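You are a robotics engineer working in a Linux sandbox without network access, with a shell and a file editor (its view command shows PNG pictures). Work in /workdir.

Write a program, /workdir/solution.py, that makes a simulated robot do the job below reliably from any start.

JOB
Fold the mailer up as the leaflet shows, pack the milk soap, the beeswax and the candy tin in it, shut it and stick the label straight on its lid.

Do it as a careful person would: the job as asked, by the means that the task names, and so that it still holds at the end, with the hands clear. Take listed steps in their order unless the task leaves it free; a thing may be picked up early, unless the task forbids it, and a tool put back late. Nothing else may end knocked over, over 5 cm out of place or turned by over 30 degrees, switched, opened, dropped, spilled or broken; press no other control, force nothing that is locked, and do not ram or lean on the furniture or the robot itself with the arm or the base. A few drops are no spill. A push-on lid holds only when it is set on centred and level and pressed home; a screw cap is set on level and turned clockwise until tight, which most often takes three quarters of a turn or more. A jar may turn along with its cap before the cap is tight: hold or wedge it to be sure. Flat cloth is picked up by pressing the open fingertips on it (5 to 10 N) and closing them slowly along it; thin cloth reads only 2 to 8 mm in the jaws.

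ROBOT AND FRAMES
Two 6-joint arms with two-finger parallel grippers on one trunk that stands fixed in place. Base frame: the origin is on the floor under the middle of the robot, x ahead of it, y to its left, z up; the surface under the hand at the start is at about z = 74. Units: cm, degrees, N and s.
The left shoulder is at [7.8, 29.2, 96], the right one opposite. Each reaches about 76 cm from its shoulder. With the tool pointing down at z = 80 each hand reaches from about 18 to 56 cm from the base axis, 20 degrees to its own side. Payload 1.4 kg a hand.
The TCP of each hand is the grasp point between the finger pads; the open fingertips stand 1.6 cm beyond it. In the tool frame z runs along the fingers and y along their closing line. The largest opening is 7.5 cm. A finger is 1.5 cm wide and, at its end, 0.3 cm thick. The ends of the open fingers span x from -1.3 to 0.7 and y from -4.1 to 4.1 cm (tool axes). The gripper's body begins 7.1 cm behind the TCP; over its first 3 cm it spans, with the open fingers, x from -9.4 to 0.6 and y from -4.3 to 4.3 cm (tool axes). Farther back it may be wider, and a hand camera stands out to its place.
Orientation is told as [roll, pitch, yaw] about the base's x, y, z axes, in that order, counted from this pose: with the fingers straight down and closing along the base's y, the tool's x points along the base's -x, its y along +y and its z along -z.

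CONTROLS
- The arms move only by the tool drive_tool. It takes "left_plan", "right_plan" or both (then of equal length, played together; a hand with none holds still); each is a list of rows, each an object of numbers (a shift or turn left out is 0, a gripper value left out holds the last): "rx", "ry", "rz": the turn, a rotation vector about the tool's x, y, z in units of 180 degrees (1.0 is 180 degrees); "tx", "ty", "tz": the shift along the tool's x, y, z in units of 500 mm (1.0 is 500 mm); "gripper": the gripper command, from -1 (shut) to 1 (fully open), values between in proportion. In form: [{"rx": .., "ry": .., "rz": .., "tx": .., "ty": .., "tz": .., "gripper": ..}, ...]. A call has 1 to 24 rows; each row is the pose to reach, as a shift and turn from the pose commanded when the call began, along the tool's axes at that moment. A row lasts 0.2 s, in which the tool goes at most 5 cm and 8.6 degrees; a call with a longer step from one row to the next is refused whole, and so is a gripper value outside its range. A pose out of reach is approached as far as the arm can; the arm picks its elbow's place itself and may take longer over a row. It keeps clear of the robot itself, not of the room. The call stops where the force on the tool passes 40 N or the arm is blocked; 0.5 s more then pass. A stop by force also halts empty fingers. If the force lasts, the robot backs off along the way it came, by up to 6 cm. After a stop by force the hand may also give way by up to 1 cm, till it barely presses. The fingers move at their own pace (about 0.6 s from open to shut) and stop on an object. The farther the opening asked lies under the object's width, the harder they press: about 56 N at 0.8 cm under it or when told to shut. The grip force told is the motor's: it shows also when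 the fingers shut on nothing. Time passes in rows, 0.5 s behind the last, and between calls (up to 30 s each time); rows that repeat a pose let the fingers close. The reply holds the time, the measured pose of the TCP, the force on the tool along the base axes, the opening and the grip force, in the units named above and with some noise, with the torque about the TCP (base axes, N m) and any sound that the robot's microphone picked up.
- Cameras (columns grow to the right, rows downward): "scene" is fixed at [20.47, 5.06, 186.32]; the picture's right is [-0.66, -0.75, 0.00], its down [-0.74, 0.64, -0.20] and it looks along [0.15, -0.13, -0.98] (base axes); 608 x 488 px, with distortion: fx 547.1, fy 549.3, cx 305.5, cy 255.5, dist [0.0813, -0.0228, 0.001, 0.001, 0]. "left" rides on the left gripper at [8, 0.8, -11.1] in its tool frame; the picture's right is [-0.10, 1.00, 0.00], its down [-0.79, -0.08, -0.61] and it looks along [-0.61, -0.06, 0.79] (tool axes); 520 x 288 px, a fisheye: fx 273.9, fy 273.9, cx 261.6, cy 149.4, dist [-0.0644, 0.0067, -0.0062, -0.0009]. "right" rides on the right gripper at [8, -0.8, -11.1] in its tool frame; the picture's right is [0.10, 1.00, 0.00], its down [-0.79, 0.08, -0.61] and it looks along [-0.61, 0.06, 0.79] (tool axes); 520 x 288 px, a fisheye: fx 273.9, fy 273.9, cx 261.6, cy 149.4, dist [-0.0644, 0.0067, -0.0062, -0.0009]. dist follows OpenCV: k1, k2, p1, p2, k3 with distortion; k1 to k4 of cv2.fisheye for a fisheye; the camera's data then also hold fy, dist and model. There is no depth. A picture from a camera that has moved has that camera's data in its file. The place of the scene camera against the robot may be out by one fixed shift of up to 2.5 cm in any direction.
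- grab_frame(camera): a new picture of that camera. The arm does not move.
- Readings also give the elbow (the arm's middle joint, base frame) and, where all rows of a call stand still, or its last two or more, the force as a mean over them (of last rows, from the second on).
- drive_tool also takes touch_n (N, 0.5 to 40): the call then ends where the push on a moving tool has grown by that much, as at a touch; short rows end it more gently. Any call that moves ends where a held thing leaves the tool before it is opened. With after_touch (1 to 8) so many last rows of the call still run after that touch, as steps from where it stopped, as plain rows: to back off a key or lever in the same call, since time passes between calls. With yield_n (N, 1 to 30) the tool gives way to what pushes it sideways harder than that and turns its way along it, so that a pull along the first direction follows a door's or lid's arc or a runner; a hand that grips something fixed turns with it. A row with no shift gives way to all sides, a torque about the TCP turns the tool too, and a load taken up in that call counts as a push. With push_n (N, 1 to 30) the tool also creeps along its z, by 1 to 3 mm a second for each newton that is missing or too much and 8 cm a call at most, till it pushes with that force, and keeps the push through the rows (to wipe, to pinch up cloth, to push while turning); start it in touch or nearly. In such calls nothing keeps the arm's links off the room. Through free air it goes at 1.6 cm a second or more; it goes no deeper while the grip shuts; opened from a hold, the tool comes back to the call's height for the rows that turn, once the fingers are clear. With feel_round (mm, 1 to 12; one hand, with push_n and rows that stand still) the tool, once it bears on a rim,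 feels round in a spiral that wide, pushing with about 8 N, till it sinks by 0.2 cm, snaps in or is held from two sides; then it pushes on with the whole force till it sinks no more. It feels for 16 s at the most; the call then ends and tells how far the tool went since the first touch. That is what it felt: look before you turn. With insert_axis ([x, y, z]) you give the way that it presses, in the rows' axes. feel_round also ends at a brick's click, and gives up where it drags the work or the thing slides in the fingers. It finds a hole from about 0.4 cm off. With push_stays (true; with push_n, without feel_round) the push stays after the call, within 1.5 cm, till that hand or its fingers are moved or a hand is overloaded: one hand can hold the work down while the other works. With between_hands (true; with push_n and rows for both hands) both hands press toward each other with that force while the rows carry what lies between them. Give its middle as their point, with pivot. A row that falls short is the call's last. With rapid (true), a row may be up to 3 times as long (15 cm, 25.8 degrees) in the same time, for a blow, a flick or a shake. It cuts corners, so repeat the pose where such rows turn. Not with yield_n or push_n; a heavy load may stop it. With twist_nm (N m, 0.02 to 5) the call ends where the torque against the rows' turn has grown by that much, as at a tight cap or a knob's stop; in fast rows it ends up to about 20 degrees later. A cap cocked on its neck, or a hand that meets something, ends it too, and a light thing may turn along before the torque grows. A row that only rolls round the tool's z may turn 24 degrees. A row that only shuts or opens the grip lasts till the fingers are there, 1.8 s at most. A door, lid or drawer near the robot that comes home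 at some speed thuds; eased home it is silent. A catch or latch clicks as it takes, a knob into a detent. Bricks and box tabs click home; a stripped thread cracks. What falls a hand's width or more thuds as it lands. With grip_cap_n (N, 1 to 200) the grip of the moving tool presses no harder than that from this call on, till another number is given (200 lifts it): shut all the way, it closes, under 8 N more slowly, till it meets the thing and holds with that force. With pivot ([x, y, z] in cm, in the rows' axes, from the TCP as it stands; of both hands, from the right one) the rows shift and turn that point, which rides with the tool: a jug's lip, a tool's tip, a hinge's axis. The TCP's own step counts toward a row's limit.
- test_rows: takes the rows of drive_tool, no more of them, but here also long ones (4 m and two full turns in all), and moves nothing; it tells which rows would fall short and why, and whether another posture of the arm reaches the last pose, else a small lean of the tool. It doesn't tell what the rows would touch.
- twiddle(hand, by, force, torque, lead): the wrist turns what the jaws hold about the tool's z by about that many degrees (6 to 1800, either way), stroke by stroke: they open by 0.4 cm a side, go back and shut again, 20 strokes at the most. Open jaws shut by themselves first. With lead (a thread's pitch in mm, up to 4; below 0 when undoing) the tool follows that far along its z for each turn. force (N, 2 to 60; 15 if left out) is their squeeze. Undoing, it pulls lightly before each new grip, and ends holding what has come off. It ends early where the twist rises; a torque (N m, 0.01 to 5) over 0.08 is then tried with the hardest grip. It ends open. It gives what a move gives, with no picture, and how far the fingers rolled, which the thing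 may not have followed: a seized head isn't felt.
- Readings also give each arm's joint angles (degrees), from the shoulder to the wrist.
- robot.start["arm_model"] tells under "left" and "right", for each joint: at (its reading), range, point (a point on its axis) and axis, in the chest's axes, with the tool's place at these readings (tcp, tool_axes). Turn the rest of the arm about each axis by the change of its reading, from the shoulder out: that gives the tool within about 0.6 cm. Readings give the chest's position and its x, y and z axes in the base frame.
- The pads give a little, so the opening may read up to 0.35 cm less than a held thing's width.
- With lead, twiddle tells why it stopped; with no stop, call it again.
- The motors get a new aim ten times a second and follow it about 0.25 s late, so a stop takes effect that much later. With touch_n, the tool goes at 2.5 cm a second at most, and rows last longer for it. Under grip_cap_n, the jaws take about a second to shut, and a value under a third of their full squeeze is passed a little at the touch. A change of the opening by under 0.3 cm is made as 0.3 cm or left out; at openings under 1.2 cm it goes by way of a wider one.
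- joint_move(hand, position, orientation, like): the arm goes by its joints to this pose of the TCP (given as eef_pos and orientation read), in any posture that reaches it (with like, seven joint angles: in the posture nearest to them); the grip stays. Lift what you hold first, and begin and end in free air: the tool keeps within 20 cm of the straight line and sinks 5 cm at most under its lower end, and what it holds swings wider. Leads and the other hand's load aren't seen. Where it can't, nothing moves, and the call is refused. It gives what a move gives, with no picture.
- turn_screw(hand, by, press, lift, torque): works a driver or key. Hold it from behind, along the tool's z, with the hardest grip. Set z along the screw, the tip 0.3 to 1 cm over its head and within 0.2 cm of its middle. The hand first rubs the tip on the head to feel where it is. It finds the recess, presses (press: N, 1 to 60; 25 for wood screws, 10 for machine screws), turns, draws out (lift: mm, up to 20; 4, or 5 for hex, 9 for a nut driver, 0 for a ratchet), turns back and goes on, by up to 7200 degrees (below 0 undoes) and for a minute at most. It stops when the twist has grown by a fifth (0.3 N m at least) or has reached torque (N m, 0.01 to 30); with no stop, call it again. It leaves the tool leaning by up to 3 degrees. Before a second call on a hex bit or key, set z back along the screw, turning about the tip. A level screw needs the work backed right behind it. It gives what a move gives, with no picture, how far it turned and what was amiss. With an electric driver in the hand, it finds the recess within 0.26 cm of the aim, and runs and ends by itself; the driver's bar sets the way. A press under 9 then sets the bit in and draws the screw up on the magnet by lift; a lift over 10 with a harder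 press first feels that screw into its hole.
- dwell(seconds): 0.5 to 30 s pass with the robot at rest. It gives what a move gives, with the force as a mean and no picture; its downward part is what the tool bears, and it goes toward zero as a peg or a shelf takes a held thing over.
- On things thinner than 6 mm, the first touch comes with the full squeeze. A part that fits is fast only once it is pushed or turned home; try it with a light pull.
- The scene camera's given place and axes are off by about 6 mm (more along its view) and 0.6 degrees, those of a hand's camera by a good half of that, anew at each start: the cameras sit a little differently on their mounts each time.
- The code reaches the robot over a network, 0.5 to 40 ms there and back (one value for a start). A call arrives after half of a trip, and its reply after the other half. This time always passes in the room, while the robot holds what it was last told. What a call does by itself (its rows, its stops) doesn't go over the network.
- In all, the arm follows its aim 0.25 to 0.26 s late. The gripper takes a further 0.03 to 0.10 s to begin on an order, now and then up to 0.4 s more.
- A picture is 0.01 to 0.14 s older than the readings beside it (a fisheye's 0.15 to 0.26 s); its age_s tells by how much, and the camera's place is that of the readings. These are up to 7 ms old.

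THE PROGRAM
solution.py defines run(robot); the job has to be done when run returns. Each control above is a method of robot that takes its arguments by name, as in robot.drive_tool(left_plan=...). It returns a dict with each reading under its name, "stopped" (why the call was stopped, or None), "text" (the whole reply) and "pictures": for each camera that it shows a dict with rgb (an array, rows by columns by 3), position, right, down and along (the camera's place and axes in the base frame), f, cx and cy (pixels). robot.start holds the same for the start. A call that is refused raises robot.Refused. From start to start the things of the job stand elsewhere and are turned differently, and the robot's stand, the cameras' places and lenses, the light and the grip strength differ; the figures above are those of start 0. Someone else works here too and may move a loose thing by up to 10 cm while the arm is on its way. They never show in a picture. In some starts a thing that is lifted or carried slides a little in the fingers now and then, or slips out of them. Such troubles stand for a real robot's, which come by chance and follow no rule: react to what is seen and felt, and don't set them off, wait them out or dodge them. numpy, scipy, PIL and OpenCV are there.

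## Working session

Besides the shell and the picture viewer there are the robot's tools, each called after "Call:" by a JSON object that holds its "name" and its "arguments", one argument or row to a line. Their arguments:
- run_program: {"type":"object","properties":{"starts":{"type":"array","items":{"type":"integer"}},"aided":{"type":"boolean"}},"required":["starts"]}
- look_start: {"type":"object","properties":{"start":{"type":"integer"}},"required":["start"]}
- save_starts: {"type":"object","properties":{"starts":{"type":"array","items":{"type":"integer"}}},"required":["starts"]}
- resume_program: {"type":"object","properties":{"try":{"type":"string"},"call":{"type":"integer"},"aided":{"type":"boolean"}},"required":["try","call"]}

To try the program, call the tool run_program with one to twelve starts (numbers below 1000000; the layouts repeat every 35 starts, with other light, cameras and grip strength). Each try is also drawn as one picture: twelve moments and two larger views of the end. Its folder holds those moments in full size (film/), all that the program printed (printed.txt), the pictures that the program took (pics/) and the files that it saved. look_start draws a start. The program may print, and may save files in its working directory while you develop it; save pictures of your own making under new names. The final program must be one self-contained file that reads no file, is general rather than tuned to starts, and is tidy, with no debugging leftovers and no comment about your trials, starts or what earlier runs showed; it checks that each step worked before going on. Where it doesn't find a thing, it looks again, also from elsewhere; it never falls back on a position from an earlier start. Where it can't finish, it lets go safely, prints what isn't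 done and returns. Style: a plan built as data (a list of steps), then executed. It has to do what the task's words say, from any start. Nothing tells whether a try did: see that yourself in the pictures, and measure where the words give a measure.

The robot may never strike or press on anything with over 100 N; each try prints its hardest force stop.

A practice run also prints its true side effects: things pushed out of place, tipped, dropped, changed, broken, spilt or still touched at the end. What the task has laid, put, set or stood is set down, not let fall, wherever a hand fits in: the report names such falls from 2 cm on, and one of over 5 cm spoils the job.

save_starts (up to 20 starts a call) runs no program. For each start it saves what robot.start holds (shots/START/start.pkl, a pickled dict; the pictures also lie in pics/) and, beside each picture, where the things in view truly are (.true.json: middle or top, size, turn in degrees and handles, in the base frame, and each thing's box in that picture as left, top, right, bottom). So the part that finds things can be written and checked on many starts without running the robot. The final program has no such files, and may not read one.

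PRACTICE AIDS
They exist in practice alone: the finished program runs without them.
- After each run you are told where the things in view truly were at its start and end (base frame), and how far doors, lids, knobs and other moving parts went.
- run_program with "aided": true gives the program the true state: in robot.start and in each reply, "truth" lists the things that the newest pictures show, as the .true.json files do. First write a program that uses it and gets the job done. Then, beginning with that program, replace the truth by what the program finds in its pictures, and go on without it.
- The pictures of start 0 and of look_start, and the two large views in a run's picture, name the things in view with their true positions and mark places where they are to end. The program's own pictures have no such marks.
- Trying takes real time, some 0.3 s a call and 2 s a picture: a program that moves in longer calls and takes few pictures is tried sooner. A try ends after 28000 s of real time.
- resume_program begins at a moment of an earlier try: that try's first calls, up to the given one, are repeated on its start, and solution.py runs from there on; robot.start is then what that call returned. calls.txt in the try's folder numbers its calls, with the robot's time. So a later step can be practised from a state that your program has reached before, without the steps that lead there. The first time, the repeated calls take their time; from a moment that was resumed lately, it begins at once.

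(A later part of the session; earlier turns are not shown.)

Call:
{"name": "run_program", "arguments": {
  "starts": [12,13,14,15,16,17,18,19,20,21,22,23],
  "aided": true
}}

```text
start 12: the program ran to its end; ended at 311 s after 120 calls; force stops 0; side effects: none; picture: runs/052_start12/film.png
truly, at the start (base frame, cm): mailer middle [43.8, 7.3, 74.1], turned -125.0 degrees; milk soap middle [65.2, 49.3, 75.0], turned -92.0 degrees; mailer inside top [44.2, 7.1, 74.3], turned -125.0 degrees; beeswax middle [47.6, 55.0, 74.8], turned 54.0 degrees; candy tin middle [61.9, 37.4, 74.9], turned 71.0 degrees; label middle [68.8, -27.5, 81.5], turned -91.0 degrees; mailer right front ear middle [30.0, 3.0, 74.1], turned to -0.0 degrees (shut 90.0, open 0.0); mailer right inner wall middle [32.4, -8.8, 74.1], turned to 0.0 degrees (shut 90.0, open 0.0); mailer right wall top middle [34.5, -5.9, 74.1], turned to 0.0 degrees (shut 90.0, open 0.0); mailer right outer wall middle [36.5, -3.0, 74.1], turned to -0.0 degrees (shut 90.0, open 0.0); mailer front wall middle [36.6, 12.4, 74.1], turned to 0.0 degrees (shut 90.0, open 0.0); mailer right back ear middle [44.3, -7.1, 74.1], turned to 0.0 degrees (shut 90.0, open 0.0); mailer back wall middle [51.1, 2.2, 74.1], turned to -0.0 degrees (shut 90.0, open 0.0); mailer right lid wing middle [52.1, -11.6, 74.1], turned to 0.0 degrees (shut 90.0, open 0.0); mailer left front ear middle [43.3, 21.8, 74.1], turned to -0.0 degrees (shut 90.0, open 0.0); mailer lid middle [58.2, -2.9, 74.1], turned to -0.0 degrees (shut 90.0, open 0.0)
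truly, at the end (base frame, cm): mailer middle [43.8, 7.3, 74.1], turned -125.0 degrees; milk soap middle [65.2, 49.3, 75.0], turned -92.0 degrees; mailer inside top [44.2, 7.1, 74.3], turned -125.0 degrees; beeswax middle [47.6, 55.0, 74.8], turned 54.0 degrees; candy tin middle [58.9, 58.1, 74.9], turned 92.0 degrees; label middle [68.8, -27.5, 81.5], turned -91.0 degrees; mailer left front ear middle [43.3, 21.8, 74.1], turned to -0.0 degrees (shut 90.0, open 0.0); mailer front wall middle [36.6, 12.4, 74.1], turned to 0.0 degrees (shut 90.0, open 0.0)
truly, parts that move: mailer right front ear turns from 90 (shut) to 0 (open) degrees: -0 at the start, -0 to -0 on the way, -0 at the end; mailer right inner wall turns from 90 (shut) to 0 (open) degrees: 0 at the start, 0 to 0 on the way, 0 at the end; mailer right wall top turns from 90 (shut) to 0 (open) degrees: 0 at the start, 0 to 0 on the way, 0 at the end; mailer right outer wall turns from 90 (shut) to 0 (open) degrees: -0 at the start, -0 to -0 on the way, -0 at the end; mailer front wall turns from 90 (shut) to 0 (open) degrees: 0 at the start, 0 to 0 on the way, 0 at the end; mailer right back ear turns from 90 (shut) to 0 (open) degrees: 0 at the start, 0 to 0 on the way, 0 at the end; mailer back wall turns from 90 (shut) to 0 (open) degrees: -0 at the start, -0 to -0 on the way, -0 at the end; mailer right lid wing turns from 90 (shut) to 0 (open) degrees: 0 at the start, 0 to 0 on the way, 0 at the end
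Trouble in "turn the blank across the table": right hand out of reach, approached as far as the arm can: row 18 (row 18: the arm would meet the other arm; short by 0.7 cm and 1.0 degrees)
 128 #56 TROUBLE right hand out of reach, approached as far as the arm can: row 18 (row 18: the arm would meet the other arm; short by 0.7 cm and 1.0 degrees) | M[ 43.8   7.3 -35. ] t0 
Trouble in "turn the blank across the table": right hand out of reach, approached as far as the arm can: row 5 (row 5: the arm would meet the other arm; short by 1.2 cm and 2.0 degrees)
 182 #74 TROUBLE right hand out of reach, approached as far as the arm can: row 5 (row 5: the arm would meet the other arm; short by 1.2 cm and 2.0 degrees) | M[ 43.8   7.3 -35. ] t0 
Trouble in "turn the blank across the table": right hand out of reach, approached as far as the arm can: row 5 (row 5: the arm would meet the other arm; short by 2.0 cm and 3.0 degrees)
 235 #92 TROUBLE right hand out of reach, approached as far as the arm can: row 5 (row 5: the arm would meet the other arm; short by 2.0 cm and 3.0 degrees) | M[ 43.8   7.3 -35. ] t0 
Trouble in "turn the blank across the table": right hand out of reach, approached as far as the arm can: row 9 (row 9: the arm would meet the other arm; short by 1.5 cm and 2.0 degrees)
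 291 #110 TROUBLE right hand out of reach, approached as far as the arm can: row 9 (row 9: the arm would meet the other arm; short by 1.5 cm and 2.0 degrees) | M[ 43.8   7.3 -35. ] t0 
Not done: turn the blank across the table; calibrate the arms again; lift the front wall; lift the back wall; fold the back wall up; fold the front wall up; place the mailer for its right side; stand the back wall upright; fold the right ears in; stand the back wall upright; lift the right wall; roll the right wall over the ears; click the right wall home; place the mailer for its left side; fold the left ears in; lift the left wall; roll the left wall over the ears; click the left wall home; place the box for closing; pack the milk soap; pack the beeswax; pack the candy tin; shut the lid with its wings and flap inside; stick the label on the lid; press the label down
 311 #120 END M[ 43.8   7.3 -35. ] t0  milk soap inM [-6.6 46.7  1. ] yaw -57 tilt 0 beeswax inM [-24.2  41.3   0.8] yaw 89 tilt 0 candy tin inM [-16.8  50.3   0.9] yaw -53 tilt 0 label inM [ 40.4 -14.2   7.5] yaw 34 tilt 0

start 13: the program ran to its end; ended at 238 s after 96 calls; force stops 0; side effects: none; picture: runs/052_start13/film.png
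truly, at the start (base frame, cm): mailer middle [38.4, 9.7, 74.1], turned -96.0 degrees; milk soap middle [28.9, 46.0, 75.0], turned 119.0 degrees; mailer inside top [38.8, 9.7, 74.3], turned -96.0 degrees; beeswax middle [68.8, 28.5, 74.8], turned -135.0 degrees; candy tin middle [53.8, 29.7, 74.9], turned 146.0 degrees; label middle [49.1, -20.2, 81.5], turned -103.0 degrees; mailer right front ear middle [28.5, -0.8, 74.1], turned to -0.0 degrees (shut 90.0, open 0.0); mailer right wall top middle [36.7, -6.4, 74.1], turned to 0.0 degrees (shut 90.0, open 0.0); mailer right outer wall middle [37.1, -2.8, 74.1], turned to -0.0 degrees (shut 90.0, open 0.0); mailer right inner wall middle [36.4, -9.9, 74.1], turned to 0.0 degrees (shut 90.0, open 0.0); mailer left inner wall middle [40.5, 29.3, 74.1], turned to 0.0 degrees (shut 90.0, open 0.0); mailer left wall top middle [40.1, 25.8, 74.1], turned to 0.0 degrees (shut 90.0, open 0.0); mailer front wall middle [29.6, 10.6, 74.1], turned to 0.0 degrees (shut 90.0, open 0.0); mailer left front ear middle [30.9, 22.1, 74.1], turned to -0.0 degrees (shut 90.0, open 0.0); mailer left outer wall middle [39.7, 22.2, 74.1], turned to -0.0 degrees (shut 90.0, open 0.0); mailer right back ear middle [45.9, -2.6, 74.1], turned to 0.0 degrees (shut 90.0, open 0.0)
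truly, at the end (base frame, cm): mailer middle [38.4, 9.7, 74.1], turned -96.0 degrees; milk soap middle [30.9, 59.0, 75.0], turned 49.0 degrees; mailer inside top [38.8, 9.7, 74.3], turned -96.0 degrees; beeswax middle [68.8, 28.5, 74.8], turned -135.0 degrees; candy tin middle [53.8, 29.7, 74.9], turned 146.0 degrees; label middle [49.1, -20.2, 81.5], turned -103.0 degrees; mailer left inner wall middle [40.5, 29.3, 74.1], turned to 0.0 degrees (shut 90.0, open 0.0); mailer left front ear middle [30.9, 22.1, 74.1], turned to -0.0 degrees (shut 90.0, open 0.0); mailer left wall top middle [40.1, 25.8, 74.1], turned to 0.0 degrees (shut 90.0, open 0.0); mailer left outer wall middle [39.7, 22.2, 74.1], turned to -0.0 degrees (shut 90.0, open 0.0); mailer front wall middle [29.6, 10.6, 74.1], turned to 0.0 degrees (shut 90.0, open 0.0)
truly, parts that move: mailer right front ear turns from 90 (shut) to 0 (open) degrees: -0 at the start, -0 to -0 on the way, -0 at the end; mailer right wall top turns from 90 (shut) to 0 (open) degrees: 0 at the start, 0 to 0 on the way, 0 at the end; mailer right outer wall turns from 90 (shut) to 0 (open) degrees: -0 at the start, -0 to -0 on the way, -0 at the end; mailer right inner wall turns from 90 (shut) to 0 (open) degrees: 0 at the start, 0 to 0 on the way, 0 at the end; mailer left inner wall turns from 90 (shut) to 0 (open) degrees: 0 at the start, 0 to 0 on the way, 0 at the end; mailer left wall top turns from 90 (shut) to 0 (open) degrees: 0 at the start, 0 to 0 on the way, 0 at the end; mailer front wall turns from 90 (shut) to 0 (open) degrees: 0 at the start, 0 to 0 on the way, 0 at the end; mailer left front ear turns from 90 (shut) to 0 (open) degrees: -0 at the start, -0 to -0 on the way, -0 at the end
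Trouble in "turn the blank across the table": the beeswax is not where it was
 117 #51 TROUBLE the beeswax is not where it was | M[38.4  9.7 -6. ] t0 
Trouble in "turn the blank across the table": the beeswax is not where it was
 155 #64 TROUBLE the beeswax is not where it was | M[38.4  9.7 -6. ] t0 
Trouble in "turn the blank across the table": the beeswax is not where it was
 190 #76 TROUBLE the beeswax is not where it was | M[38.4  9.7 -6. ] t0 
Trouble in "turn the blank across the table": the beeswax is not where it was
 228 #89 TROUBLE the beeswax is not where it was | M[38.4  9.7 -6. ] t0 
Not done: turn the blank across the table; calibrate the arms again; lift the front wall; lift the back wall; fold the back wall up; fold the front wall up; place the mailer for its right side; stand the back wall upright; fold the right ears in; stand the back wall upright; lift the right wall; roll the right wall over the ears; click the right wall home; place the mailer for its left side; fold the left ears in; lift the left wall; roll the left wall over the ears; click the left wall home; place the box for closing; pack the milk soap; pack the beeswax; pack the candy tin; shut the lid with its wings and flap inside; stick the label on the lid; press the label down
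 238 #96 END M[38.4  9.7 -6. ] t0  milk soap inM [-12.6  48.2   1. ] yaw 55 tilt 0 beeswax inM [28.3 21.9  0.8] yaw 51 tilt 0 candy tin inM [13.2 21.5  0.9] yaw -28 tilt 0 label inM [ 13.8 -28.6   7.5] yaw -7 tilt 0

start 14: the program ran to its end; ended at 1141 s after 516 calls; force stops 0; side effects: none; picture: runs/052_start14/film.png
truly, at the start (base frame, cm): mailer middle [38.8, -8.2, 74.1], turned -32.0 degrees; milk soap middle [41.4, 47.0, 75.0], turned 109.0 degrees; mailer inside top [39.1, -7.9, 74.3], turned -32.0 degrees; beeswax middle [46.0, 34.6, 74.8], turned -68.0 degrees; candy tin middle [49.5, 24.2, 74.9], turned -55.0 degrees; label middle [34.5, -43.0, 81.5], turned -72.0 degrees; label feeder middle [38.1, -41.8, 77.7], turned -72.0 degrees; mailer right front ear middle [43.9, -21.8, 74.1], turned to -0.0 degrees (shut 90.0, open 0.0); mailer front wall middle [34.1, -15.7, 74.1], turned to 0.0 degrees (shut 90.0, open 0.0); mailer right inner wall middle [55.5, -18.8, 74.1], turned to 0.0 degrees (shut 90.0, open 0.0); mailer right wall top middle [52.5, -16.9, 74.1], turned to 0.0 degrees (shut 90.0, open 0.0); mailer right outer wall middle [49.5, -15.0, 74.1], turned to -0.0 degrees (shut 90.0, open 0.0)
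truly, at the end (base frame, cm): milk soap middle [41.8, 1.4, 75.3], turned 5.0 degrees; mailer inside top [41.6, 6.3, 74.3], turned -89.0 degrees; candy tin middle [39.7, 7.2, 75.2], turned -42.0 degrees; label middle [34.5, -43.0, 81.5], turned -72.0 degrees; label feeder middle [38.1, -41.8, 77.7], turned -72.0 degrees; mailer left wall top middle [41.1, 15.3, 80.6], turned to 93.1 degrees (shut 90.0, open 0.0); mailer left outer wall middle [41.1, 15.7, 77.4], turned to 89.6 degrees (shut 90.0, open 0.0); mailer left inner wall middle [41.1, 15.0, 77.4], turned to 86.3 degrees (shut 90.0, open 0.0); mailer tuck flap middle [34.5, 6.2, 83.5], turned to 62.7 degrees (shut 90.0, open 0.0)
truly, parts that move: mailer right front ear turns from 90 (shut) to 0 (open) degrees: -0 at the start, -22.5 to 159.6 on the way, 89.5 at the end; mailer front wall turns from 90 (shut) to 0 (open) degrees: 0 at the start, 0 to 144.7 on the way, 91.1 at the end; mailer right inner wall turns from 90 (shut) to 0 (open) degrees: 0 at the start, 0 to 111 on the way, 90.1 at the end; mailer right wall top turns from 90 (shut) to 0 (open) degrees: 0 at the start, 0 to 93.1 on the way, 89.3 at the end; mailer right outer wall turns from 90 (shut) to 0 (open) degrees: -0 at the start, -0 to 90.4 on the way, 89.6 at the end; mailer left lid wing turns from 90 (shut) to 0 (open) degrees: 0 at the start, 0 to 94.7 on the way, 88.5 at the end; mailer tuck flap turns from 90 (shut) to 0 (open) degrees: -0 at the start, -1.4 to 132.2 on the way, 62.7 at the end; mailer left back ear turns from 90 (shut) to 0 (open) degrees: 0 at the start, -27.9 to 169.7 on the way, 89.9 at the end
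Trouble in "shut the lid with its wings and flap inside": the lid stands at only 49 degrees
1023 #459 TROUBLE the lid stands at only 49 degrees | M[41.2  6.3  1. ] t0 back 91 front 91 Lbe 90 Lfe 90 Li 86 Lo 90 Lt 93 Lw 88 lid 64 Rbe 90 Rfe 90 Ri 90 Ro 90 Rt 89 Rw 88 tuck 63
Trouble in "shut the lid with its wings and flap inside": the left hand is 0.0 cm open
1045 #470 TROUBLE the left hand is 0.0 cm open | M[41.2  6.3  1. ] t0 back 91 front 91 Lbe 90 Lfe 90 Li 86 Lo 90 Lt 93 Lw 88 lid 64 Rbe 90 Rfe 90 Ri 90 Ro 90 Rt 89 Rw 88 tuck 63
Trouble in "shut the lid with its wings and flap inside": the left hand is 0.0 cm open
1082 #488 TROUBLE the left hand is 0.0 cm open | M[41.2  6.3  1. ] t0 back 91 front 91 Lbe 90 Lfe 90 Li 86 Lo 90 Lt 93 Lw 88 lid 64 Rbe 90 Rfe 90 Ri 90 Ro 90 Rt 89 Rw 88 tuck 63
Trouble in "shut the lid with its wings and flap inside": the left hand is 0.0 cm open
1122 #506 TROUBLE the left hand is 0.0 cm open | M[41.2  6.3  1. ] t0 back 91 front 91 Lbe 90 Lfe 90 Li 86 Lo 90 Lt 93 Lw 88 lid 64 Rbe 90 Rfe 90 Ri 90 Ro 90 Rt 89 Rw 88 tuck 63
Not done: shut the lid with its wings and flap inside; stick the label on the lid; press the label down
1141 #516 END M[41.2  6.3  1. ] t0 back 91 front 91 Lbe 90 Lfe 90 Li 86 Lo 90 Lt 93 Lw 88 lid 64 Rbe 90 Rfe 90 Ri 90 Ro 90 Rt 89 Rw 88 tuck 63 milk soap inM [ 0.5 -4.9  1.3] yaw 4 tilt 0 beeswax inM [-0.7  6.   1.1] yaw -3 tilt 0 candy tin inM [-1.5  0.9  1.2] yaw -43 tilt 0 label inM [ -7.6 -49.2   7.5] yaw 17 tilt 0

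start 15: the program ran to its end; ended at 1205 s after 540 calls; force stops 0; side effects: none; picture: runs/052_start15/film.png
truly, at the start (base frame, cm): mailer middle [27.0, -1.0, 74.1], turned -103.0 degrees; milk soap middle [36.4, 34.8, 75.0], turned -71.0 degrees; mailer inside top [27.4, -1.1, 74.3], turned -103.0 degrees; beeswax middle [47.6, 21.1, 74.8], turned 63.0 degrees; candy tin middle [42.6, 49.2, 74.9], turned 32.0 degrees; label middle [30.4, -32.9, 81.5], turned -90.0 degrees; mailer right outer wall middle [24.2, -13.3, 74.1], turned to -0.0 degrees (shut 90.0, open 0.0); mailer back wall middle [35.7, -3.0, 74.1], turned to -0.0 degrees (shut 90.0, open 0.0); mailer right back ear middle [33.0, -14.2, 74.1], turned to 0.0 degrees (shut 90.0, open 0.0); mailer right wall top middle [23.4, -16.8, 74.1], turned to 0.0 degrees (shut 90.0, open 0.0); mailer front wall middle [18.3, 0.9, 74.1], turned to 0.0 degrees (shut 90.0, open 0.0); mailer right front ear middle [15.9, -10.3, 74.1], turned to -0.0 degrees (shut 90.0, open 0.0); mailer left inner wall middle [31.3, 18.2, 74.1], turned to 0.0 degrees (shut 90.0, open 0.0); mailer right inner wall middle [22.7, -20.3, 74.1], turned to 0.0 degrees (shut 90.0, open 0.0); mailer left wall top middle [30.5, 14.8, 74.1], turned to 0.0 degrees (shut 90.0, open 0.0); mailer lid middle [44.2, -4.9, 74.1], turned to -0.0 degrees (shut 90.0, open 0.0)
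truly, at the end (base frame, cm): mailer middle [45.3, -0.6, 74.1], turned -92.0 degrees; milk soap middle [45.0, -4.3, 75.3], turned -2.0 degrees; mailer inside top [45.7, -0.6, 74.3], turned -92.0 degrees; beeswax middle [45.1, 5.2, 75.1], turned -8.0 degrees; candy tin middle [44.7, 0.5, 75.2], turned -8.0 degrees; label middle [30.4, -32.9, 81.5], turned -90.0 degrees; label feeder middle [34.2, -32.9, 77.7], turned -90.0 degrees
truly, parts that move: mailer right outer wall turns from 90 (shut) to 0 (open) degrees: -0 at the start, -0 to 90.4 on the way, 89.6 at the end; mailer back wall turns from 90 (shut) to 0 (open) degrees: -0 at the start, -0 to 144.1 on the way, 90.1 at the end; mailer right back ear turns from 90 (shut) to 0 (open) degrees: 0 at the start, -21.2 to 149.2 on the way, 89.5 at the end; mailer right wall top turns from 90 (shut) to 0 (open) degrees: 0 at the start, 0 to 87.2 on the way, 83.8 at the end; mailer front wall turns from 90 (shut) to 0 (open) degrees: 0 at the start, 0 to 143.1 on the way, 89.9 at the end; mailer right front ear turns from 90 (shut) to 0 (open) degrees: -0 at the start, -18.1 to 160.7 on the way, 89.5 at the end; mailer left inner wall turns from 90 (shut) to 0 (open) degrees: 0 at the start, 0 to 111.3 on the way, 85.9 at the end; mailer right inner wall turns from 90 (shut) to 0 (open) degrees: 0 at the start, 0 to 111.2 on the way, 95.6 at the end
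Trouble in "pack the milk soap": the left hand is 0.0 cm open
 862 #367 TROUBLE the left hand is 0.0 cm open | M[44.1 -0.4  0. ] t0 back 90 front 90 Lbe 90 Lfe 90 Li 91 Lo 90 Lt 88 Rbe 90 Rfe 90 Ri 96 Ro 90 Rt 84 Rw 4
Trouble in "shut the lid with its wings and flap inside": stopped in row 2 (right hand): the held thing left the tool; the commanded pose is now the measured one
1069 #478 TROUBLE stopped in row 2 (right hand): the held thing left the tool; the commanded pose is now the measured one | M[45.  -0.5 -3. ] t0 back 91 front 90 Lbe 90 Lfe 90 Li 86 Lo 90 Lt 93 Lw 88 lid 45 Rbe 90 Rfe 90 Ri 96 Ro 90 Rt 84 Rw 88 tuck 110
Trouble in "shut the lid with its wings and flap inside": the left hand is 0.0 cm open
1112 #497 TROUBLE the left hand is 0.0 cm open | M[45.3 -0.6 -2. ] t0 back 90 front 90 Lbe 90 Lfe 90 Li 86 Lo 90 Lt 93 Lw 87 lid 36 Rbe 90 Rfe 90 Ri 96 Ro 90 Rt 84 Rw 87 tuck 66
Trouble in "shut the lid with its wings and flap inside": the left hand is 0.0 cm open
1149 #514 TROUBLE the left hand is 0.0 cm open | M[45.3 -0.6 -2. ] t0 back 90 front 90 Lbe 90 Lfe 90 Li 86 Lo 90 Lt 93 Lw 87 lid 36 Rbe 90 Rfe 90 Ri 96 Ro 90 Rt 84 Rw 87 tuck 66
Trouble in "shut the lid with its wings and flap inside": the left hand is 0.0 cm open
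1187 #531 TROUBLE the left hand is 0.0 cm open | M[45.3 -0.6 -2. ] t0 back 90 front 90 Lbe 90 Lfe 90 Li 86 Lo 90 Lt 93 Lw 87 lid 36 Rbe 90 Rfe 90 Ri 96 Ro 90 Rt 84 Rw 87 tuck 66
Not done: shut the lid with its wings and flap inside; stick the label on the lid; press the label down
1205 #540 END M[45.3 -0.6 -2. ] t0 back 90 front 90 Lbe 90 Lfe 90 Li 86 Lo 90 Lt 93 Lw 87 lid 36 Rbe 90 Rfe 90 Ri 96 Ro 90 Rt 84 Rw 87 tuck 66 milk soap inM [-0.2 -3.7  1.3] yaw 0 tilt 0 beeswax inM [-0.4  5.8  1.1] yaw -6 tilt 0 candy tin inM [-0.6  1.1  1.2] yaw -6 tilt 0 label inM [-13.8 -32.8   7.5] yaw 2 tilt 0

start 16: the program ran to its end; ended at 534 s after 206 calls; force stops 0; side effects: none; picture: runs/052_start16/film.png
truly, at the start (base frame, cm): mailer middle [46.3, 20.8, 74.1], turned -107.0 degrees; milk soap middle [41.2, 54.8, 75.0], turned -18.0 degrees; mailer inside top [46.7, 20.7, 74.3], turned -107.0 degrees; beeswax middle [75.7, 36.4, 74.8], turned -87.0 degrees; candy tin middle [76.7, 22.5, 74.9], turned 5.0 degrees; label middle [63.0, -22.8, 81.5], turned -111.0 degrees; mailer front wall middle [37.8, 23.4, 74.1], turned to 0.0 degrees (shut 90.0, open 0.0); mailer right front ear middle [34.5, 12.4, 74.1], turned to -0.0 degrees (shut 90.0, open 0.0); mailer right inner wall middle [40.4, 2.0, 74.1], turned to 0.0 degrees (shut 90.0, open 0.0); mailer left front ear middle [41.4, 34.4, 74.1], turned to -0.0 degrees (shut 90.0, open 0.0); mailer right wall top middle [41.5, 5.3, 74.1], turned to 0.0 degrees (shut 90.0, open 0.0); mailer right outer wall middle [42.5, 8.8, 74.1], turned to -0.0 degrees (shut 90.0, open 0.0); mailer left outer wall middle [50.1, 32.8, 74.1], turned to -0.0 degrees (shut 90.0, open 0.0); mailer left wall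 top middle [51.1, 36.2, 74.1], turned to 0.0 degrees (shut 90.0, open 0.0); mailer back wall middle [54.8, 18.1, 74.1], turned to -0.0 degrees (shut 90.0, open 0.0); mailer right back ear middle [51.2, 7.2, 74.1], turned to 0.0 degrees (shut 90.0, open 0.0)
truly, at the end (base frame, cm): mailer middle [48.8, 12.3, 74.2], turned -123.0 degrees; milk soap middle [41.2, 54.8, 75.0], turned -18.0 degrees; mailer inside top [49.1, 12.1, 74.3], turned -123.0 degrees; beeswax middle [50.7, 51.0, 74.8], turned -154.0 degrees; candy tin middle [57.6, 59.3, 74.9], turned 45.0 degrees; label middle [63.0, -22.8, 81.5], turned -111.0 degrees; mailer left front ear middle [47.7, 26.7, 74.2], turned to 0.0 degrees (shut 90.0, open 0.0); mailer front wall middle [41.3, 17.1, 74.2], turned to 0.0 degrees (shut 90.0, open 0.0)
truly, parts that move: mailer front wall turns from 90 (shut) to 0 (open) degrees: 0 at the start, 0 to 0.1 on the way, 0 at the end; mailer right front ear turns from 90 (shut) to 0 (open) degrees: -0 at the start, -0 to -0 on the way, 0 at the end; mailer right inner wall turns from 90 (shut) to 0 (open) degrees: 0 at the start, 0 to 0 on the way, 0 at the end; mailer left front ear turns from 90 (shut) to 0 (open) degrees: -0 at the start, -0 to 0.2 on the way, 0 at the end; mailer right wall top turns from 90 (shut) to 0 (open) degrees: 0 at the start, 0 to 0 on the way, 0 at the end; mailer right outer wall turns from 90 (shut) to 0 (open) degrees: -0 at the start, -0 to -0 on the way, -0 at the end; mailer left outer wall turns from 90 (shut) to 0 (open) degrees: -0 at the start, -0 to -0 on the way, 0 at the end; mailer left wall top turns from 90 (shut) to 0 (open) degrees: 0 at the start, 0 to 0.1 on the way, 0.1 at the end
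Trouble in "turn the blank across the table": right hand out of reach, approached as far as the arm can: row 15 (row 15: the arm would meet the other arm; short by 1.2 cm and 1.0 degrees)
 362 #142 TROUBLE right hand out of reach, approached as far as the arm can: row 15 (row 15: the arm would meet the other arm; short by 1.2 cm and 1.0 degrees) | M[ 48.8  12.3 -33. ] t0 
Trouble in "turn the blank across the table": right hand out of reach, approached as far as the arm can: row 13 (row 13: the arm would meet the other arm; short by 1.3 cm and 2.0 degrees)
 414 #160 TROUBLE right hand out of reach, approached as far as the arm can: row 13 (row 13: the arm would meet the other arm; short by 1.3 cm and 2.0 degrees) | M[ 48.8  12.3 -33. ] t0 
Trouble in "turn the blank across the table": right hand out of reach, approached as far as the arm can: row 8 (row 8: the arm would meet the other arm; short by 1.7 cm and 3.0 degrees)
 463 #178 TROUBLE right hand out of reach, approached as far as the arm can: row 8 (row 8: the arm would meet the other arm; short by 1.7 cm and 3.0 degrees) | M[ 48.8  12.3 -33. ] t0 
Trouble in "turn the blank across the table": right hand out of reach, approached as far as the arm can: row 13 (row 13: the arm would meet the other arm; short by 1.1 cm and 1.0 degrees)
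 513 #196 TROUBLE right hand out of reach, approached as far as the arm can: row 13 (row 13: the arm would meet the other arm; short by 1.1 cm and 1.0 degrees) | M[ 48.8  12.3 -33. ] t0 
Not done: turn the blank across the table; calibrate the arms again; lift the front wall; lift the back wall; fold the back wall up; fold the front wall up; place the mailer for its right side; stand the back wall upright; fold the right ears in; stand the back wall upright; lift the right wall; roll the right wall over the ears; click the right wall home; place the mailer for its left side; fold the left ears in; lift the left wall; roll the left wall over the ears; click the left wall home; place the box for closing; pack the milk soap; pack the beeswax; pack the candy tin; shut the lid with its wings and flap inside; stick the label on the lid; press the label down
 534 #206 END M[ 48.8  12.3 -33. ] t0  milk soap inM [-29.5  31.5   1. ] yaw 15 tilt 0 beeswax inM [-19.5  33.5   0.8] yaw 59 tilt 0 candy tin inM [-18.2  44.2   0.9] yaw 78 tilt 0 label inM [ 31.  -21.7   7.5] yaw 12 tilt 0

start 17: the program ran to its end; ended at 1232 s after 542 calls; force stops 0; side effects: none; picture: runs/052_start17/film.png
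truly, at the start (base frame, cm): mailer middle [29.5, 7.2, 74.1], turned -86.0 degrees; milk soap middle [41.2, 41.0, 75.0], turned 152.0 degrees; mailer inside top [29.9, 7.3, 74.3], turned -86.0 degrees; beeswax middle [48.2, 49.4, 74.8], turned 173.0 degrees; candy tin middle [46.1, 32.8, 74.9], turned 176.0 degrees; label middle [37.2, -37.1, 81.5], turned -59.0 degrees; mailer right outer wall middle [30.4, -5.3, 74.1], turned to -0.0 degrees (shut 90.0, open 0.0); mailer right front ear middle [21.6, -4.9, 74.1], turned to -0.0 degrees (shut 90.0, open 0.0); mailer front wall middle [20.7, 6.6, 74.1], turned to 0.0 degrees (shut 90.0, open 0.0); mailer right wall top middle [30.7, -8.9, 74.1], turned to 0.0 degrees (shut 90.0, open 0.0); mailer right back ear middle [39.1, -3.6, 74.1], turned to 0.0 degrees (shut 90.0, open 0.0); mailer right inner wall middle [31.0, -12.4, 74.1], turned to 0.0 degrees (shut 90.0, open 0.0); mailer back wall middle [38.4, 7.9, 74.1], turned to -0.0 degrees (shut 90.0, open 0.0); mailer left front ear middle [19.9, 18.1, 74.1], turned to -0.0 degrees (shut 90.0, open 0.0); mailer left inner wall middle [28.1, 26.9, 74.1], turned to 0.0 degrees (shut 90.0, open 0.0); mailer left outer wall middle [28.6, 19.8, 74.1], turned to -0.0 degrees (shut 90.0, open 0.0)
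truly, at the end (base frame, cm): mailer middle [44.6, 0.8, 74.1], turned -91.0 degrees; milk soap middle [43.6, -2.9, 75.3], turned 179.0 degrees; mailer inside top [45.0, 0.8, 74.3], turned -91.0 degrees; beeswax middle [44.1, 6.5, 75.1], turned 177.0 degrees; candy tin middle [43.1, 2.1, 75.2], turned 165.0 degrees; label middle [37.2, -37.1, 81.5], turned -59.0 degrees; label feeder middle [40.4, -35.1, 77.7], turned -59.0 degrees
truly, parts that move: mailer right outer wall turns from 90 (shut) to 0 (open) degrees: -0 at the start, -0 to 90.4 on the way, 89.6 at the end; mailer right front ear turns from 90 (shut) to 0 (open) degrees: -0 at the start, -21 to 161.3 on the way, 89.5 at the end; mailer front wall turns from 90 (shut) to 0 (open) degrees: 0 at the start, 0 to 144.1 on the way, 90 at the end; mailer right wall top turns from 90 (shut) to 0 (open) degrees: 0 at the start, 0 to 97.7 on the way, 87.6 at the end; mailer right back ear turns from 90 (shut) to 0 (open) degrees: 0 at the start, -27.9 to 152.4 on the way, 89.5 at the end; mailer right inner wall turns from 90 (shut) to 0 (open) degrees: 0 at the start, 0 to 111.3 on the way, 91.8 at the end; mailer back wall turns from 90 (shut) to 0 (open) degrees: -0 at the start, -0 to 147.1 on the way, 90.2 at the end; mailer left front ear turns from 90 (shut) to 0 (open) degrees: -0 at the start, -21 to 160.5 on the way, 89.5 at the end
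Trouble in "turn the blank across the table": right hand out of reach, approached as far as the arm can: row 1 (row 1: the arm would meet the robot's body; short by 1.8 cm and 0.0 degrees)
 171 #74 TROUBLE right hand out of reach, approached as far as the arm can: row 1 (row 1: the arm would meet the robot's body; short by 1.8 cm and 0.0 degrees) | M[29.5  7.2  4. ] t0 
Trouble in "turn the blank across the table": right hand out of reach, approached as far as the arm can: row 1 (row 1: the arm would meet the robot's body; short by 2.0 cm and 0.0 degrees)
 244 #98 TROUBLE right hand out of reach, approached as far as the arm can: row 1 (row 1: the arm would meet the robot's body; short by 2.0 cm and 0.0 degrees) | M[29.5  7.2  4. ] t0 
Trouble in "shut the lid with its wings and flap inside": stopped in row 2 (right hand): the held thing left the tool; the commanded pose is now the measured one
1096 #478 TROUBLE stopped in row 2 (right hand): the held thing left the tool; the commanded pose is now the measured one | M[44.6  1.2 -1. ] t0 back 91 front 90 Lbe 90 Lfe 90 Li 86 Lo 90 Lt 93 Lw 88 lid 44 Rbe 90 Rfe 90 Ri 92 Ro 90 Rt 88 Rw 88 tuck 116
Trouble in "shut the lid with its wings and flap inside": the left hand is 0.0 cm open
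1137 #497 TROUBLE the left hand is 0.0 cm open | M[44.6  0.8 -1. ] t0 back 90 front 90 Lbe 90 Lfe 90 Li 86 Lo 90 Lt 93 Lw 87 lid 34 Rbe 90 Rfe 90 Ri 92 Ro 90 Rt 88 Rw 87 tuck 70
Trouble in "shut the lid with its wings and flap inside": the left hand is 0.0 cm open
1174 #515 TROUBLE the left hand is 0.0 cm open | M[44.6  0.8 -1. ] t0 back 90 front 90 Lbe 90 Lfe 90 Li 86 Lo 90 Lt 93 Lw 87 lid 34 Rbe 90 Rfe 90 Ri 92 Ro 90 Rt 88 Rw 87 tuck 70
Trouble in "shut the lid with its wings and flap inside": the left hand is 0.0 cm open
1213 #532 TROUBLE the left hand is 0.0 cm open | M[44.6  0.8 -1. ] t0 back 90 front 90 Lbe 90 Lfe 90 Li 86 Lo 90 Lt 93 Lw 87 lid 34 Rbe 90 Rfe 90 Ri 92 Ro 90 Rt 88 Rw 87 tuck 70
Not done: shut the lid with its wings and flap inside; stick the label on the lid; press the label down
1232 #542 END M[44.6  0.8 -1. ] t0 back 90 front 90 Lbe 90 Lfe 90 Li 86 Lo 90 Lt 93 Lw 87 lid 34 Rbe 90 Rfe 90 Ri 92 Ro 90 Rt 88 Rw 87 tuck 70 milk soap inM [-0.9 -3.7  1.3] yaw 0 tilt 0 beeswax inM [-0.6  5.7  1.1] yaw -2 tilt 0 candy tin inM [-1.5  1.3  1.2] yaw -14 tilt 0 label inM [ -6.7 -38.    7.5] yaw 32 tilt 0

start 18: the program ran to its end; ended at 1055 s after 496 calls; force stops 2, the hardest at 40 N; side effects: none; picture: runs/052_start18/film.png
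truly, at the start (base frame, cm): mailer middle [41.7, -0.3, 74.1], turned 32.0 degrees; milk soap middle [40.3, 37.6, 75.0], turned 151.0 degrees; mailer inside top [41.4, 0.0, 74.3], turned 32.0 degrees; beeswax middle [52.4, 23.0, 74.8], turned 89.0 degrees; candy tin middle [26.5, 44.3, 74.9], turned 143.0 degrees; label middle [34.4, -35.5, 81.5], turned -123.0 degrees; label feeder middle [37.6, -37.6, 77.7], turned -123.0 degrees; mailer tuck flap middle [27.9, 21.7, 74.1], turned to -0.0 degrees (shut 90.0, open 0.0); mailer lid middle [32.3, 14.6, 74.1], turned to -0.0 degrees (shut 90.0, open 0.0); mailer right lid wing middle [41.3, 20.3, 74.1], turned to 0.0 degrees (shut 90.0, open 0.0); mailer back wall middle [36.9, 7.2, 74.1], turned to -0.0 degrees (shut 90.0, open 0.0); mailer left lid wing middle [23.3, 9.0, 74.1], turned to 0.0 degrees (shut 90.0, open 0.0); mailer right back ear middle [46.8, 13.2, 74.1], turned to 0.0 degrees (shut 90.0, open 0.0); mailer left front ear middle [36.6, -13.9, 74.1], turned to -0.0 degrees (shut 90.0, open 0.0); mailer left back ear middle [27.3, 1.0, 74.1], turned to 0.0 degrees (shut 90.0, open 0.0); mailer left inner wall middle [24.9, -10.8, 74.1], turned to 0.0 degrees (shut 90.0, open 0.0)
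truly, at the end (base frame, cm): mailer inside top [44.4, -1.1, 74.3], turned -90.0 degrees; candy tin middle [44.3, -0.7, 75.2], turned 66.0 degrees; label middle [43.8, -1.1, 80.6], turned -89.0 degrees; label feeder middle [37.6, -37.6, 77.7], turned -123.0 degrees
truly, parts that move: mailer tuck flap turns from 90 (shut) to 0 (open) degrees: -0 at the start, -1.4 to 122.7 on the way, 88.1 at the end; mailer lid turns from 90 (shut) to 0 (open) degrees: -0 at the start, -2.8 to 91.5 on the way, 91.5 at the end; mailer right lid wing turns from 90 (shut) to 0 (open) degrees: 0 at the start, 0 to 94.8 on the way, 89.1 at the end; mailer back wall turns from 90 (shut) to 0 (open) degrees: -0 at the start, -0 to 146.2 on the way, 90.9 at the end; mailer left lid wing turns from 90 (shut) to 0 (open) degrees: 0 at the start, -0.1 to 93.8 on the way, 89.1 at the end; mailer right back ear turns from 90 (shut) to 0 (open) degrees: 0 at the start, -26.9 to 150.4 on the way, 89.5 at the end; mailer left front ear turns from 90 (shut) to 0 (open) degrees: -0 at the start, -25.3 to 162.4 on the way, 89.5 at the end; mailer left back ear turns from 90 (shut) to 0 (open) degrees: 0 at the start, -26.9 to 165.6 on the way, 90 at the end
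Trouble in "stick the label on the lid": stopped in row 3 (right hand): the force on the tool passed its limit at 40 N (the readings are from after the stop); the commanded pose is now the measured one
 916 #433 TROUBLE stopped in row 3 (right hand): the force on the tool passed its limit at 40 N (the readings are from after the stop); the commanded pose is now the measured one | M[44.1 -1.   0. ] t0 back 91 front 89 Lbe 90 Lfe 90 Li 86 Lo 90 Lt 93 Lw 89 lid 91 Rbe 90 Rfe 90 Ri 91 Ro 90 Rt 88 Rw 89 tuck 88
Trouble in "stick the label on the lid": stopped in row 2 (right hand): the force on the tool passed its limit at 40 N (the readings are from after the stop); the commanded pose is now the measured one
 949 #450 TROUBLE stopped in row 2 (right hand): the force on the tool passed its limit at 40 N (the readings are from after the stop); the commanded pose is now the measured one | M[44.1 -1.   0. ] t0 back 91 front 89 Lbe 90 Lfe 90 Li 86 Lo 90 Lt 93 Lw 89 lid 91 Rbe 90 Rfe 90 Ri 91 Ro 90 Rt 88 Rw 89 tuck 88
The mailer is folded, packed, shut and labelled.
1055 #496 END M[44.1 -1.   0. ] t0 back 91 front 89 Lbe 90 Lfe 90 Li 86 Lo 90 Lt 93 Lw 89 lid 92 Rbe 90 Rfe 90 Ri 91 Ro 90 Rt 88 Rw 89 tuck 88 milk soap inM [ 0.4 -4.5  1.3] yaw 2 tilt 0 beeswax inM [-0.3  5.3  1.1] yaw -5 tilt 0 candy tin inM [0.2 0.3 1.2] yaw 66 tilt 0 label inM [-0.3 -0.1  6.6] yaw 1 tilt 2

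start 19: the program ran to its end; ended at 592 s after 259 calls; force stops 0; side effects: none; picture: runs/052_start19/film.png
truly, at the start (base frame, cm): mailer middle [50.3, -0.8, 74.1], turned 143.0 degrees; milk soap middle [51.3, 30.5, 75.0], turned -16.0 degrees; mailer inside top [50.1, -1.1, 74.3], turned 143.0 degrees; beeswax middle [38.2, 44.3, 74.8], turned -171.0 degrees; candy tin middle [50.2, 53.1, 74.9], turned -43.0 degrees; label middle [47.3, -37.5, 81.5], turned -78.0 degrees; label feeder middle [51.0, -36.7, 77.7], turned -78.0 degrees; mailer tuck flap middle [34.7, -21.6, 74.1], turned to -0.0 degrees (shut 90.0, open 0.0); mailer right inner wall middle [34.6, 11.1, 74.1], turned to 0.0 degrees (shut 90.0, open 0.0); mailer right wall top middle [37.4, 8.9, 74.1], turned to 0.0 degrees (shut 90.0, open 0.0); mailer left lid wing middle [48.2, -21.3, 74.1], turned to 0.0 degrees (shut 90.0, open 0.0); mailer lid middle [39.7, -14.9, 74.1], turned to -0.0 degrees (shut 90.0, open 0.0); mailer right front ear middle [46.4, 13.1, 74.1], turned to -0.0 degrees (shut 90.0, open 0.0); mailer right outer wall middle [40.3, 6.8, 74.1], turned to -0.0 degrees (shut 90.0, open 0.0); mailer right lid wing middle [31.2, -8.5, 74.1], turned to 0.0 degrees (shut 90.0, open 0.0); mailer right back ear middle [35.9, -0.9, 74.1], turned to 0.0 degrees (shut 90.0, open 0.0)
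truly, at the end (base frame, cm): mailer middle [38.7, 13.7, 74.2], turned 8.0 degrees; milk soap middle [56.8, 59.9, 75.0], turned 30.0 degrees; mailer inside top [38.7, 14.1, 74.3], turned 8.0 degrees; beeswax middle [38.5, 59.5, 74.8], turned -137.0 degrees; candy tin middle [50.2, 53.1, 74.9], turned -43.0 degrees; label middle [47.3, -37.5, 81.5], turned -78.0 degrees; mailer tuck flap middle [37.2, 24.2, 93.9], turned to 1.3 degrees (shut 90.0, open 0.0); mailer left lid wing middle [27.0, 20.7, 85.8], turned to 0.0 degrees (shut 90.0, open 0.0); mailer lid middle [37.5, 22.2, 85.8], turned to -0.1 degrees (shut 90.0, open 0.0); mailer left back ear middle [26.4, 18.9, 77.0], turned to -13.6 degrees (shut 90.0, open 0.0); mailer right lid wing middle [48.0, 23.8, 85.8], turned to 0.2 degrees (shut 90.0, open 0.0); mailer back wall middle [37.8, 20.1, 77.3], turned to 75.6 degrees (shut 90.0, open 0.0); label feeder middle [51.0, -36.7, 77.7], turned -78.0 degrees; mailer right back ear middle [49.0, 22.3, 77.0], turned to -13.6 degrees (shut 90.0, open 0.0); mailer left outer wall middle [26.3, 11.9, 74.1], turned to -0.0 degrees (shut 90.0, open 0.0); mailer left wall top middle [22.7, 11.3, 74.1], turned to 0.1 degrees (shut 90.0, open 0.0)
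truly, parts that move: mailer tuck flap turns from 90 (shut) to 0 (open) degrees: -0 at the start, -0 to 3.1 on the way, 1.3 at the end; mailer right inner wall turns from 90 (shut) to 0 (open) degrees: 0 at the start, 0 to 0 on the way, -0 at the end; mailer right wall top turns from 90 (shut) to 0 (open) degrees: 0 at the start, 0 to 0.1 on the way, 0 at the end; mailer left lid wing turns from 90 (shut) to 0 (open) degrees: 0 at the start, 0 to 0 on the way, 0 at the end; mailer lid turns from 90 (shut) to 0 (open) degrees: -0 at the start, -4.3 to 9.8 on the way, -0.1 at the end; mailer right front ear turns from 90 (shut) to 0 (open) degrees: -0 at the start, -0 to 0.1 on the way, 0.1 at the end; mailer right outer wall turns from 90 (shut) to 0 (open) degrees: -0 at the start, -0 to 0.7 on the way, 0 at the end; mailer right lid wing turns from 90 (shut) to 0 (open) degrees: 0 at the start, 0 to 0.2 on the way, 0.2 at the end
Trouble in "fold the front wall up": right hand out of reach, approached as far as the arm can: row 17 (row 17: the arm would meet the other arm; short by 0.7 cm and 1.0 degrees)
 427 #186 TROUBLE right hand out of reach, approached as far as the arm can: row 17 (row 17: the arm would meet the other arm; short by 0.7 cm and 1.0 degrees) | M[39.8  8.9 99. ] t0 back 85 front 107 Lbe -14 Rbe -14
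Trouble in "fold the front wall up": the front stands at only 45 degrees
 493 #213 TROUBLE the front stands at only 45 degrees | M[38.7 13.7 98. ] t0 back 76 front 45 Lbe -14 Rbe -14
Trouble in "fold the front wall up": the front stands at only 49 degrees
 540 #234 TROUBLE the front stands at only 49 degrees | M[38.7 13.7 98. ] t0 back 76 front 50 Lbe -14 Rbe -14
Trouble in "fold the front wall up": the front stands at only 50 degrees
 591 #256 TROUBLE the front stands at only 50 degrees | M[38.7 13.7 98. ] t0 back 76 front 51 Lbe -14 Rbe -14
Not done: fold the front wall up; place the mailer for its right side; stand the back wall upright; fold the right ears in; stand the back wall upright; lift the right wall; roll the right wall over the ears; click the right wall home; place the mailer for its left side; fold the left ears in; lift the left wall; roll the left wall over the ears; click the left wall home; place the box for closing; pack the milk soap; pack the beeswax; pack the candy tin; shut the lid with its wings and flap inside; stick the label on the lid; press the label down
 592 #259 END M[38.7 13.7 98. ] t0 back 76 front 51 Lbe -14 Rbe -14 milk soap inM [ 43.2 -24.4   1. ] yaw -68 tilt 0 beeswax inM [45.4 -6.2  0.8] yaw -55 tilt 0 candy tin inM [ 37.4 -16.9   0.9] yaw 39 tilt 0 label inM [-51.9  -1.4   7.5] yaw -86 tilt 0

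start 20: the program ran to its end; ended at 1092 s after 493 calls; force stops 0; side effects: none; picture: runs/052_start20/film.png
truly, at the start (base frame, cm): mailer middle [40.3, 5.4, 74.1], turned -100.0 degrees; milk soap middle [44.1, 38.7, 75.0], turned 91.0 degrees; mailer inside top [40.7, 5.3, 74.3], turned -100.0 degrees; beeswax middle [64.3, 43.6, 74.8], turned 45.0 degrees; candy tin middle [58.1, 24.3, 74.9], turned 137.0 degrees; label middle [48.9, -23.0, 81.5], turned -52.0 degrees; mailer right front ear middle [29.6, -4.4, 74.1], turned to -0.0 degrees (shut 90.0, open 0.0); mailer right outer wall middle [38.1, -7.0, 74.1], turned to -0.0 degrees (shut 90.0, open 0.0); mailer right wall top middle [37.4, -10.6, 74.1], turned to 0.0 degrees (shut 90.0, open 0.0); mailer front wall middle [31.6, 7.0, 74.1], turned to 0.0 degrees (shut 90.0, open 0.0); mailer right inner wall middle [36.8, -14.0, 74.1], turned to 0.0 degrees (shut 90.0, open 0.0); mailer right back ear middle [46.9, -7.5, 74.1], turned to 0.0 degrees (shut 90.0, open 0.0); mailer left front ear middle [33.8, 18.3, 74.1], turned to -0.0 degrees (shut 90.0, open 0.0); mailer left inner wall middle [43.9, 24.7, 74.1], turned to 0.0 degrees (shut 90.0, open 0.0); mailer left wall top middle [43.3, 21.3, 74.1], turned to 0.0 degrees (shut 90.0, open 0.0); mailer back wall middle [49.1, 3.7, 74.1], turned to -0.0 degrees (shut 90.0, open 0.0)
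truly, at the end (base frame, cm): mailer inside top [41.9, 1.6, 74.3], turned -89.0 degrees; candy tin middle [40.6, 2.4, 75.2], turned 169.0 degrees; label middle [48.9, -23.0, 81.5], turned -52.0 degrees; mailer left wall top middle [41.4, 10.7, 80.6], turned to 93.1 degrees (shut 90.0, open 0.0)
truly, parts that move: mailer right front ear turns from 90 (shut) to 0 (open) degrees: -0 at the start, -27.7 to 161.5 on the way, 89.5 at the end; mailer right outer wall turns from 90 (shut) to 0 (open) degrees: -0 at the start, -0 to 90.4 on the way, 89.6 at the end; mailer right wall top turns from 90 (shut) to 0 (open) degrees: 0 at the start, 0 to 98.3 on the way, 89 at the end; mailer front wall turns from 90 (shut) to 0 (open) degrees: 0 at the start, 0 to 146.5 on the way, 89.4 at the end; mailer right inner wall turns from 90 (shut) to 0 (open) degrees: 0 at the start, 0 to 111 on the way, 90.3 at the end; mailer right back ear turns from 90 (shut) to 0 (open) degrees: 0 at the start, -28.8 to 151.5 on the way, 89.5 at the end; mailer left front ear turns from 90 (shut) to 0 (open) degrees: -0 at the start, -27.7 to 160.5 on the way, 89.5 at the end; mailer left inner wall turns from 90 (shut) to 0 (open) degrees: 0 at the start, 0 to 111.2 on the way, 86.3 at the end
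Trouble in "stick the label on the lid": right hand out of reach, approached as far as the arm can: row 10 (row 10: joint 6 at its end (1 is at the shoulder); short by 0.3 cm and 2.0 degrees)
 988 #448 TROUBLE right hand out of reach, approached as far as the arm can: row 10 (row 10: joint 6 at its end (1 is at the shoulder); short by 0.3 cm and 2.0 degrees) | M[41.5  1.6  1. ] t0 back 91 front 89 Lbe 90 Lfe 90 Li 86 Lo 90 Lt 93 Lw 89 lid 91 Rbe 90 Rfe 90 Ri 90 Ro 90 Rt 89 Rw 89 tuck 88
The mailer is folded, packed, shut and labelled.
1092 #493 END M[41.5  1.6  1. ] t0 back 91 front 89 Lbe 90 Lfe 90 Li 86 Lo 90 Lt 93 Lw 89 lid 92 Rbe 90 Rfe 90 Ri 90 Ro 90 Rt 89 Rw 89 tuck 88 milk soap inM [ 0.4 -4.9  1.3] yaw 4 tilt 0 beeswax inM [0.4 5.7 1.1] yaw -6 tilt 0 candy tin inM [-0.9  0.8  1.2] yaw -12 tilt 0 label inM [  7.  -24.7   7.5] yaw 37 tilt 0

start 21: the program ran to its end; ended at 1040 s after 499 calls; force stops 0; side effects: none; picture: runs/052_start21/film.png
truly, at the start (base frame, cm): mailer middle [46.6, -3.6, 74.1], turned -83.0 degrees; milk soap middle [47.6, 33.5, 75.0], turned 83.0 degrees; mailer inside top [47.0, -3.5, 74.3], turned -83.0 degrees; beeswax middle [49.8, 25.0, 74.8], turned -156.0 degrees; candy tin middle [61.2, 26.2, 74.9], turned -28.0 degrees; label middle [61.7, -30.4, 81.5], turned -122.0 degrees; mailer front wall middle [37.8, -4.7, 74.1], turned to 0.0 degrees (shut 90.0, open 0.0); mailer left front ear middle [36.4, 6.7, 74.1], turned to -0.0 degrees (shut 90.0, open 0.0); mailer right front ear middle [39.3, -16.1, 74.1], turned to -0.0 degrees (shut 90.0, open 0.0); mailer left outer wall middle [45.0, 8.9, 74.1], turned to -0.0 degrees (shut 90.0, open 0.0); mailer right outer wall middle [48.2, -16.1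, 74.1], turned to -0.0 degrees (shut 90.0, open 0.0); mailer left wall top middle [44.5, 12.5, 74.1], turned to 0.0 degrees (shut 90.0, open 0.0); mailer right wall top middle [48.6, -19.6, 74.1], turned to 0.0 degrees (shut 90.0, open 0.0); mailer left inner wall middle [44.1, 16.0, 74.1], turned to 0.0 degrees (shut 90.0, open 0.0); mailer back wall middle [55.4, -2.5, 74.1], turned to -0.0 degrees (shut 90.0, open 0.0); mailer right inner wall middle [49.1, -23.1, 74.1], turned to 0.0 degrees (shut 90.0, open 0.0)
truly, at the end (base frame, cm): mailer middle [44.3, -1.0, 74.1], turned -91.0 degrees; milk soap middle [44.3, -5.8, 75.3], turned 1.0 degrees; mailer inside top [44.7, -1.0, 74.3], turned -91.0 degrees; beeswax middle [43.8, 4.9, 75.1], turned 176.0 degrees; candy tin middle [43.4, -0.1, 75.2], turned -40.0 degrees; label middle [61.7, -30.4, 81.5], turned -122.0 degrees
truly, parts that move: mailer front wall turns from 90 (shut) to 0 (open) degrees: 0 at the start, 0 to 146.9 on the way, 89.9 at the end; mailer left front ear turns from 90 (shut) to 0 (open) degrees: -0 at the start, -27.9 to 160.4 on the way, 89.5 at the end; mailer right front ear turns from 90 (shut) to 0 (open) degrees: -0 at the start, -27.9 to 159.7 on the way, 89.5 at the end; mailer left outer wall turns from 90 (shut) to 0 (open) degrees: -0 at the start, -0 to 90.4 on the way, 89.6 at the end; mailer right outer wall turns from 90 (shut) to 0 (open) degrees: -0 at the start, -0 to 90.4 on the way, 89.6 at the end; mailer left wall top turns from 90 (shut) to 0 (open) degrees: 0 at the start, 0 to 98 on the way, 93.7 at the end; mailer right wall top turns from 90 (shut) to 0 (open) degrees: 0 at the start, 0 to 93.4 on the way, 88.5 at the end; mailer left inner wall turns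 from 90 (shut) to 0 (open) degrees: 0 at the start, 0 to 110.1 on the way, 85.7 at the end
Trouble in "shut the lid with its wings and flap inside": stopped in row 2 (right hand): the held thing left the tool; the commanded pose is now the measured one
 902 #434 TROUBLE stopped in row 2 (right hand): the held thing left the tool; the commanded pose is now the measured one | M[43.9 -1.  -1. ] t0 back 91 front 90 Lbe 90 Lfe 90 Li 86 Lo 90 Lt 94 Lw 88 lid 42 Rbe 90 Rfe 90 Ri 91 Ro 90 Rt 88 Rw 88 tuck 120
Trouble in "shut the lid with its wings and flap inside": the left hand is 0.0 cm open
 943 #453 TROUBLE the left hand is 0.0 cm open | M[44.3 -1.  -1. ] t0 back 91 front 90 Lbe 90 Lfe 90 Li 86 Lo 90 Lt 94 Lw 86 lid 32 Rbe 90 Rfe 90 Ri 91 Ro 90 Rt 88 Rw 86 tuck 71
Trouble in "shut the lid with its wings and flap inside": the left hand is 0.0 cm open
 981 #471 TROUBLE the left hand is 0.0 cm open | M[44.3 -1.  -1. ] t0 back 91 front 90 Lbe 90 Lfe 90 Li 86 Lo 90 Lt 94 Lw 86 lid 32 Rbe 90 Rfe 90 Ri 91 Ro 90 Rt 88 Rw 86 tuck 71
Trouble in "shut the lid with its wings and flap inside": the left hand is 0.0 cm open
1020 #489 TROUBLE the left hand is 0.0 cm open | M[44.3 -1.  -1. ] t0 back 91 front 90 Lbe 90 Lfe 90 Li 86 Lo 90 Lt 94 Lw 86 lid 32 Rbe 90 Rfe 90 Ri 91 Ro 90 Rt 88 Rw 86 tuck 71
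Not done: shut the lid with its wings and flap inside; stick the label on the lid; press the label down
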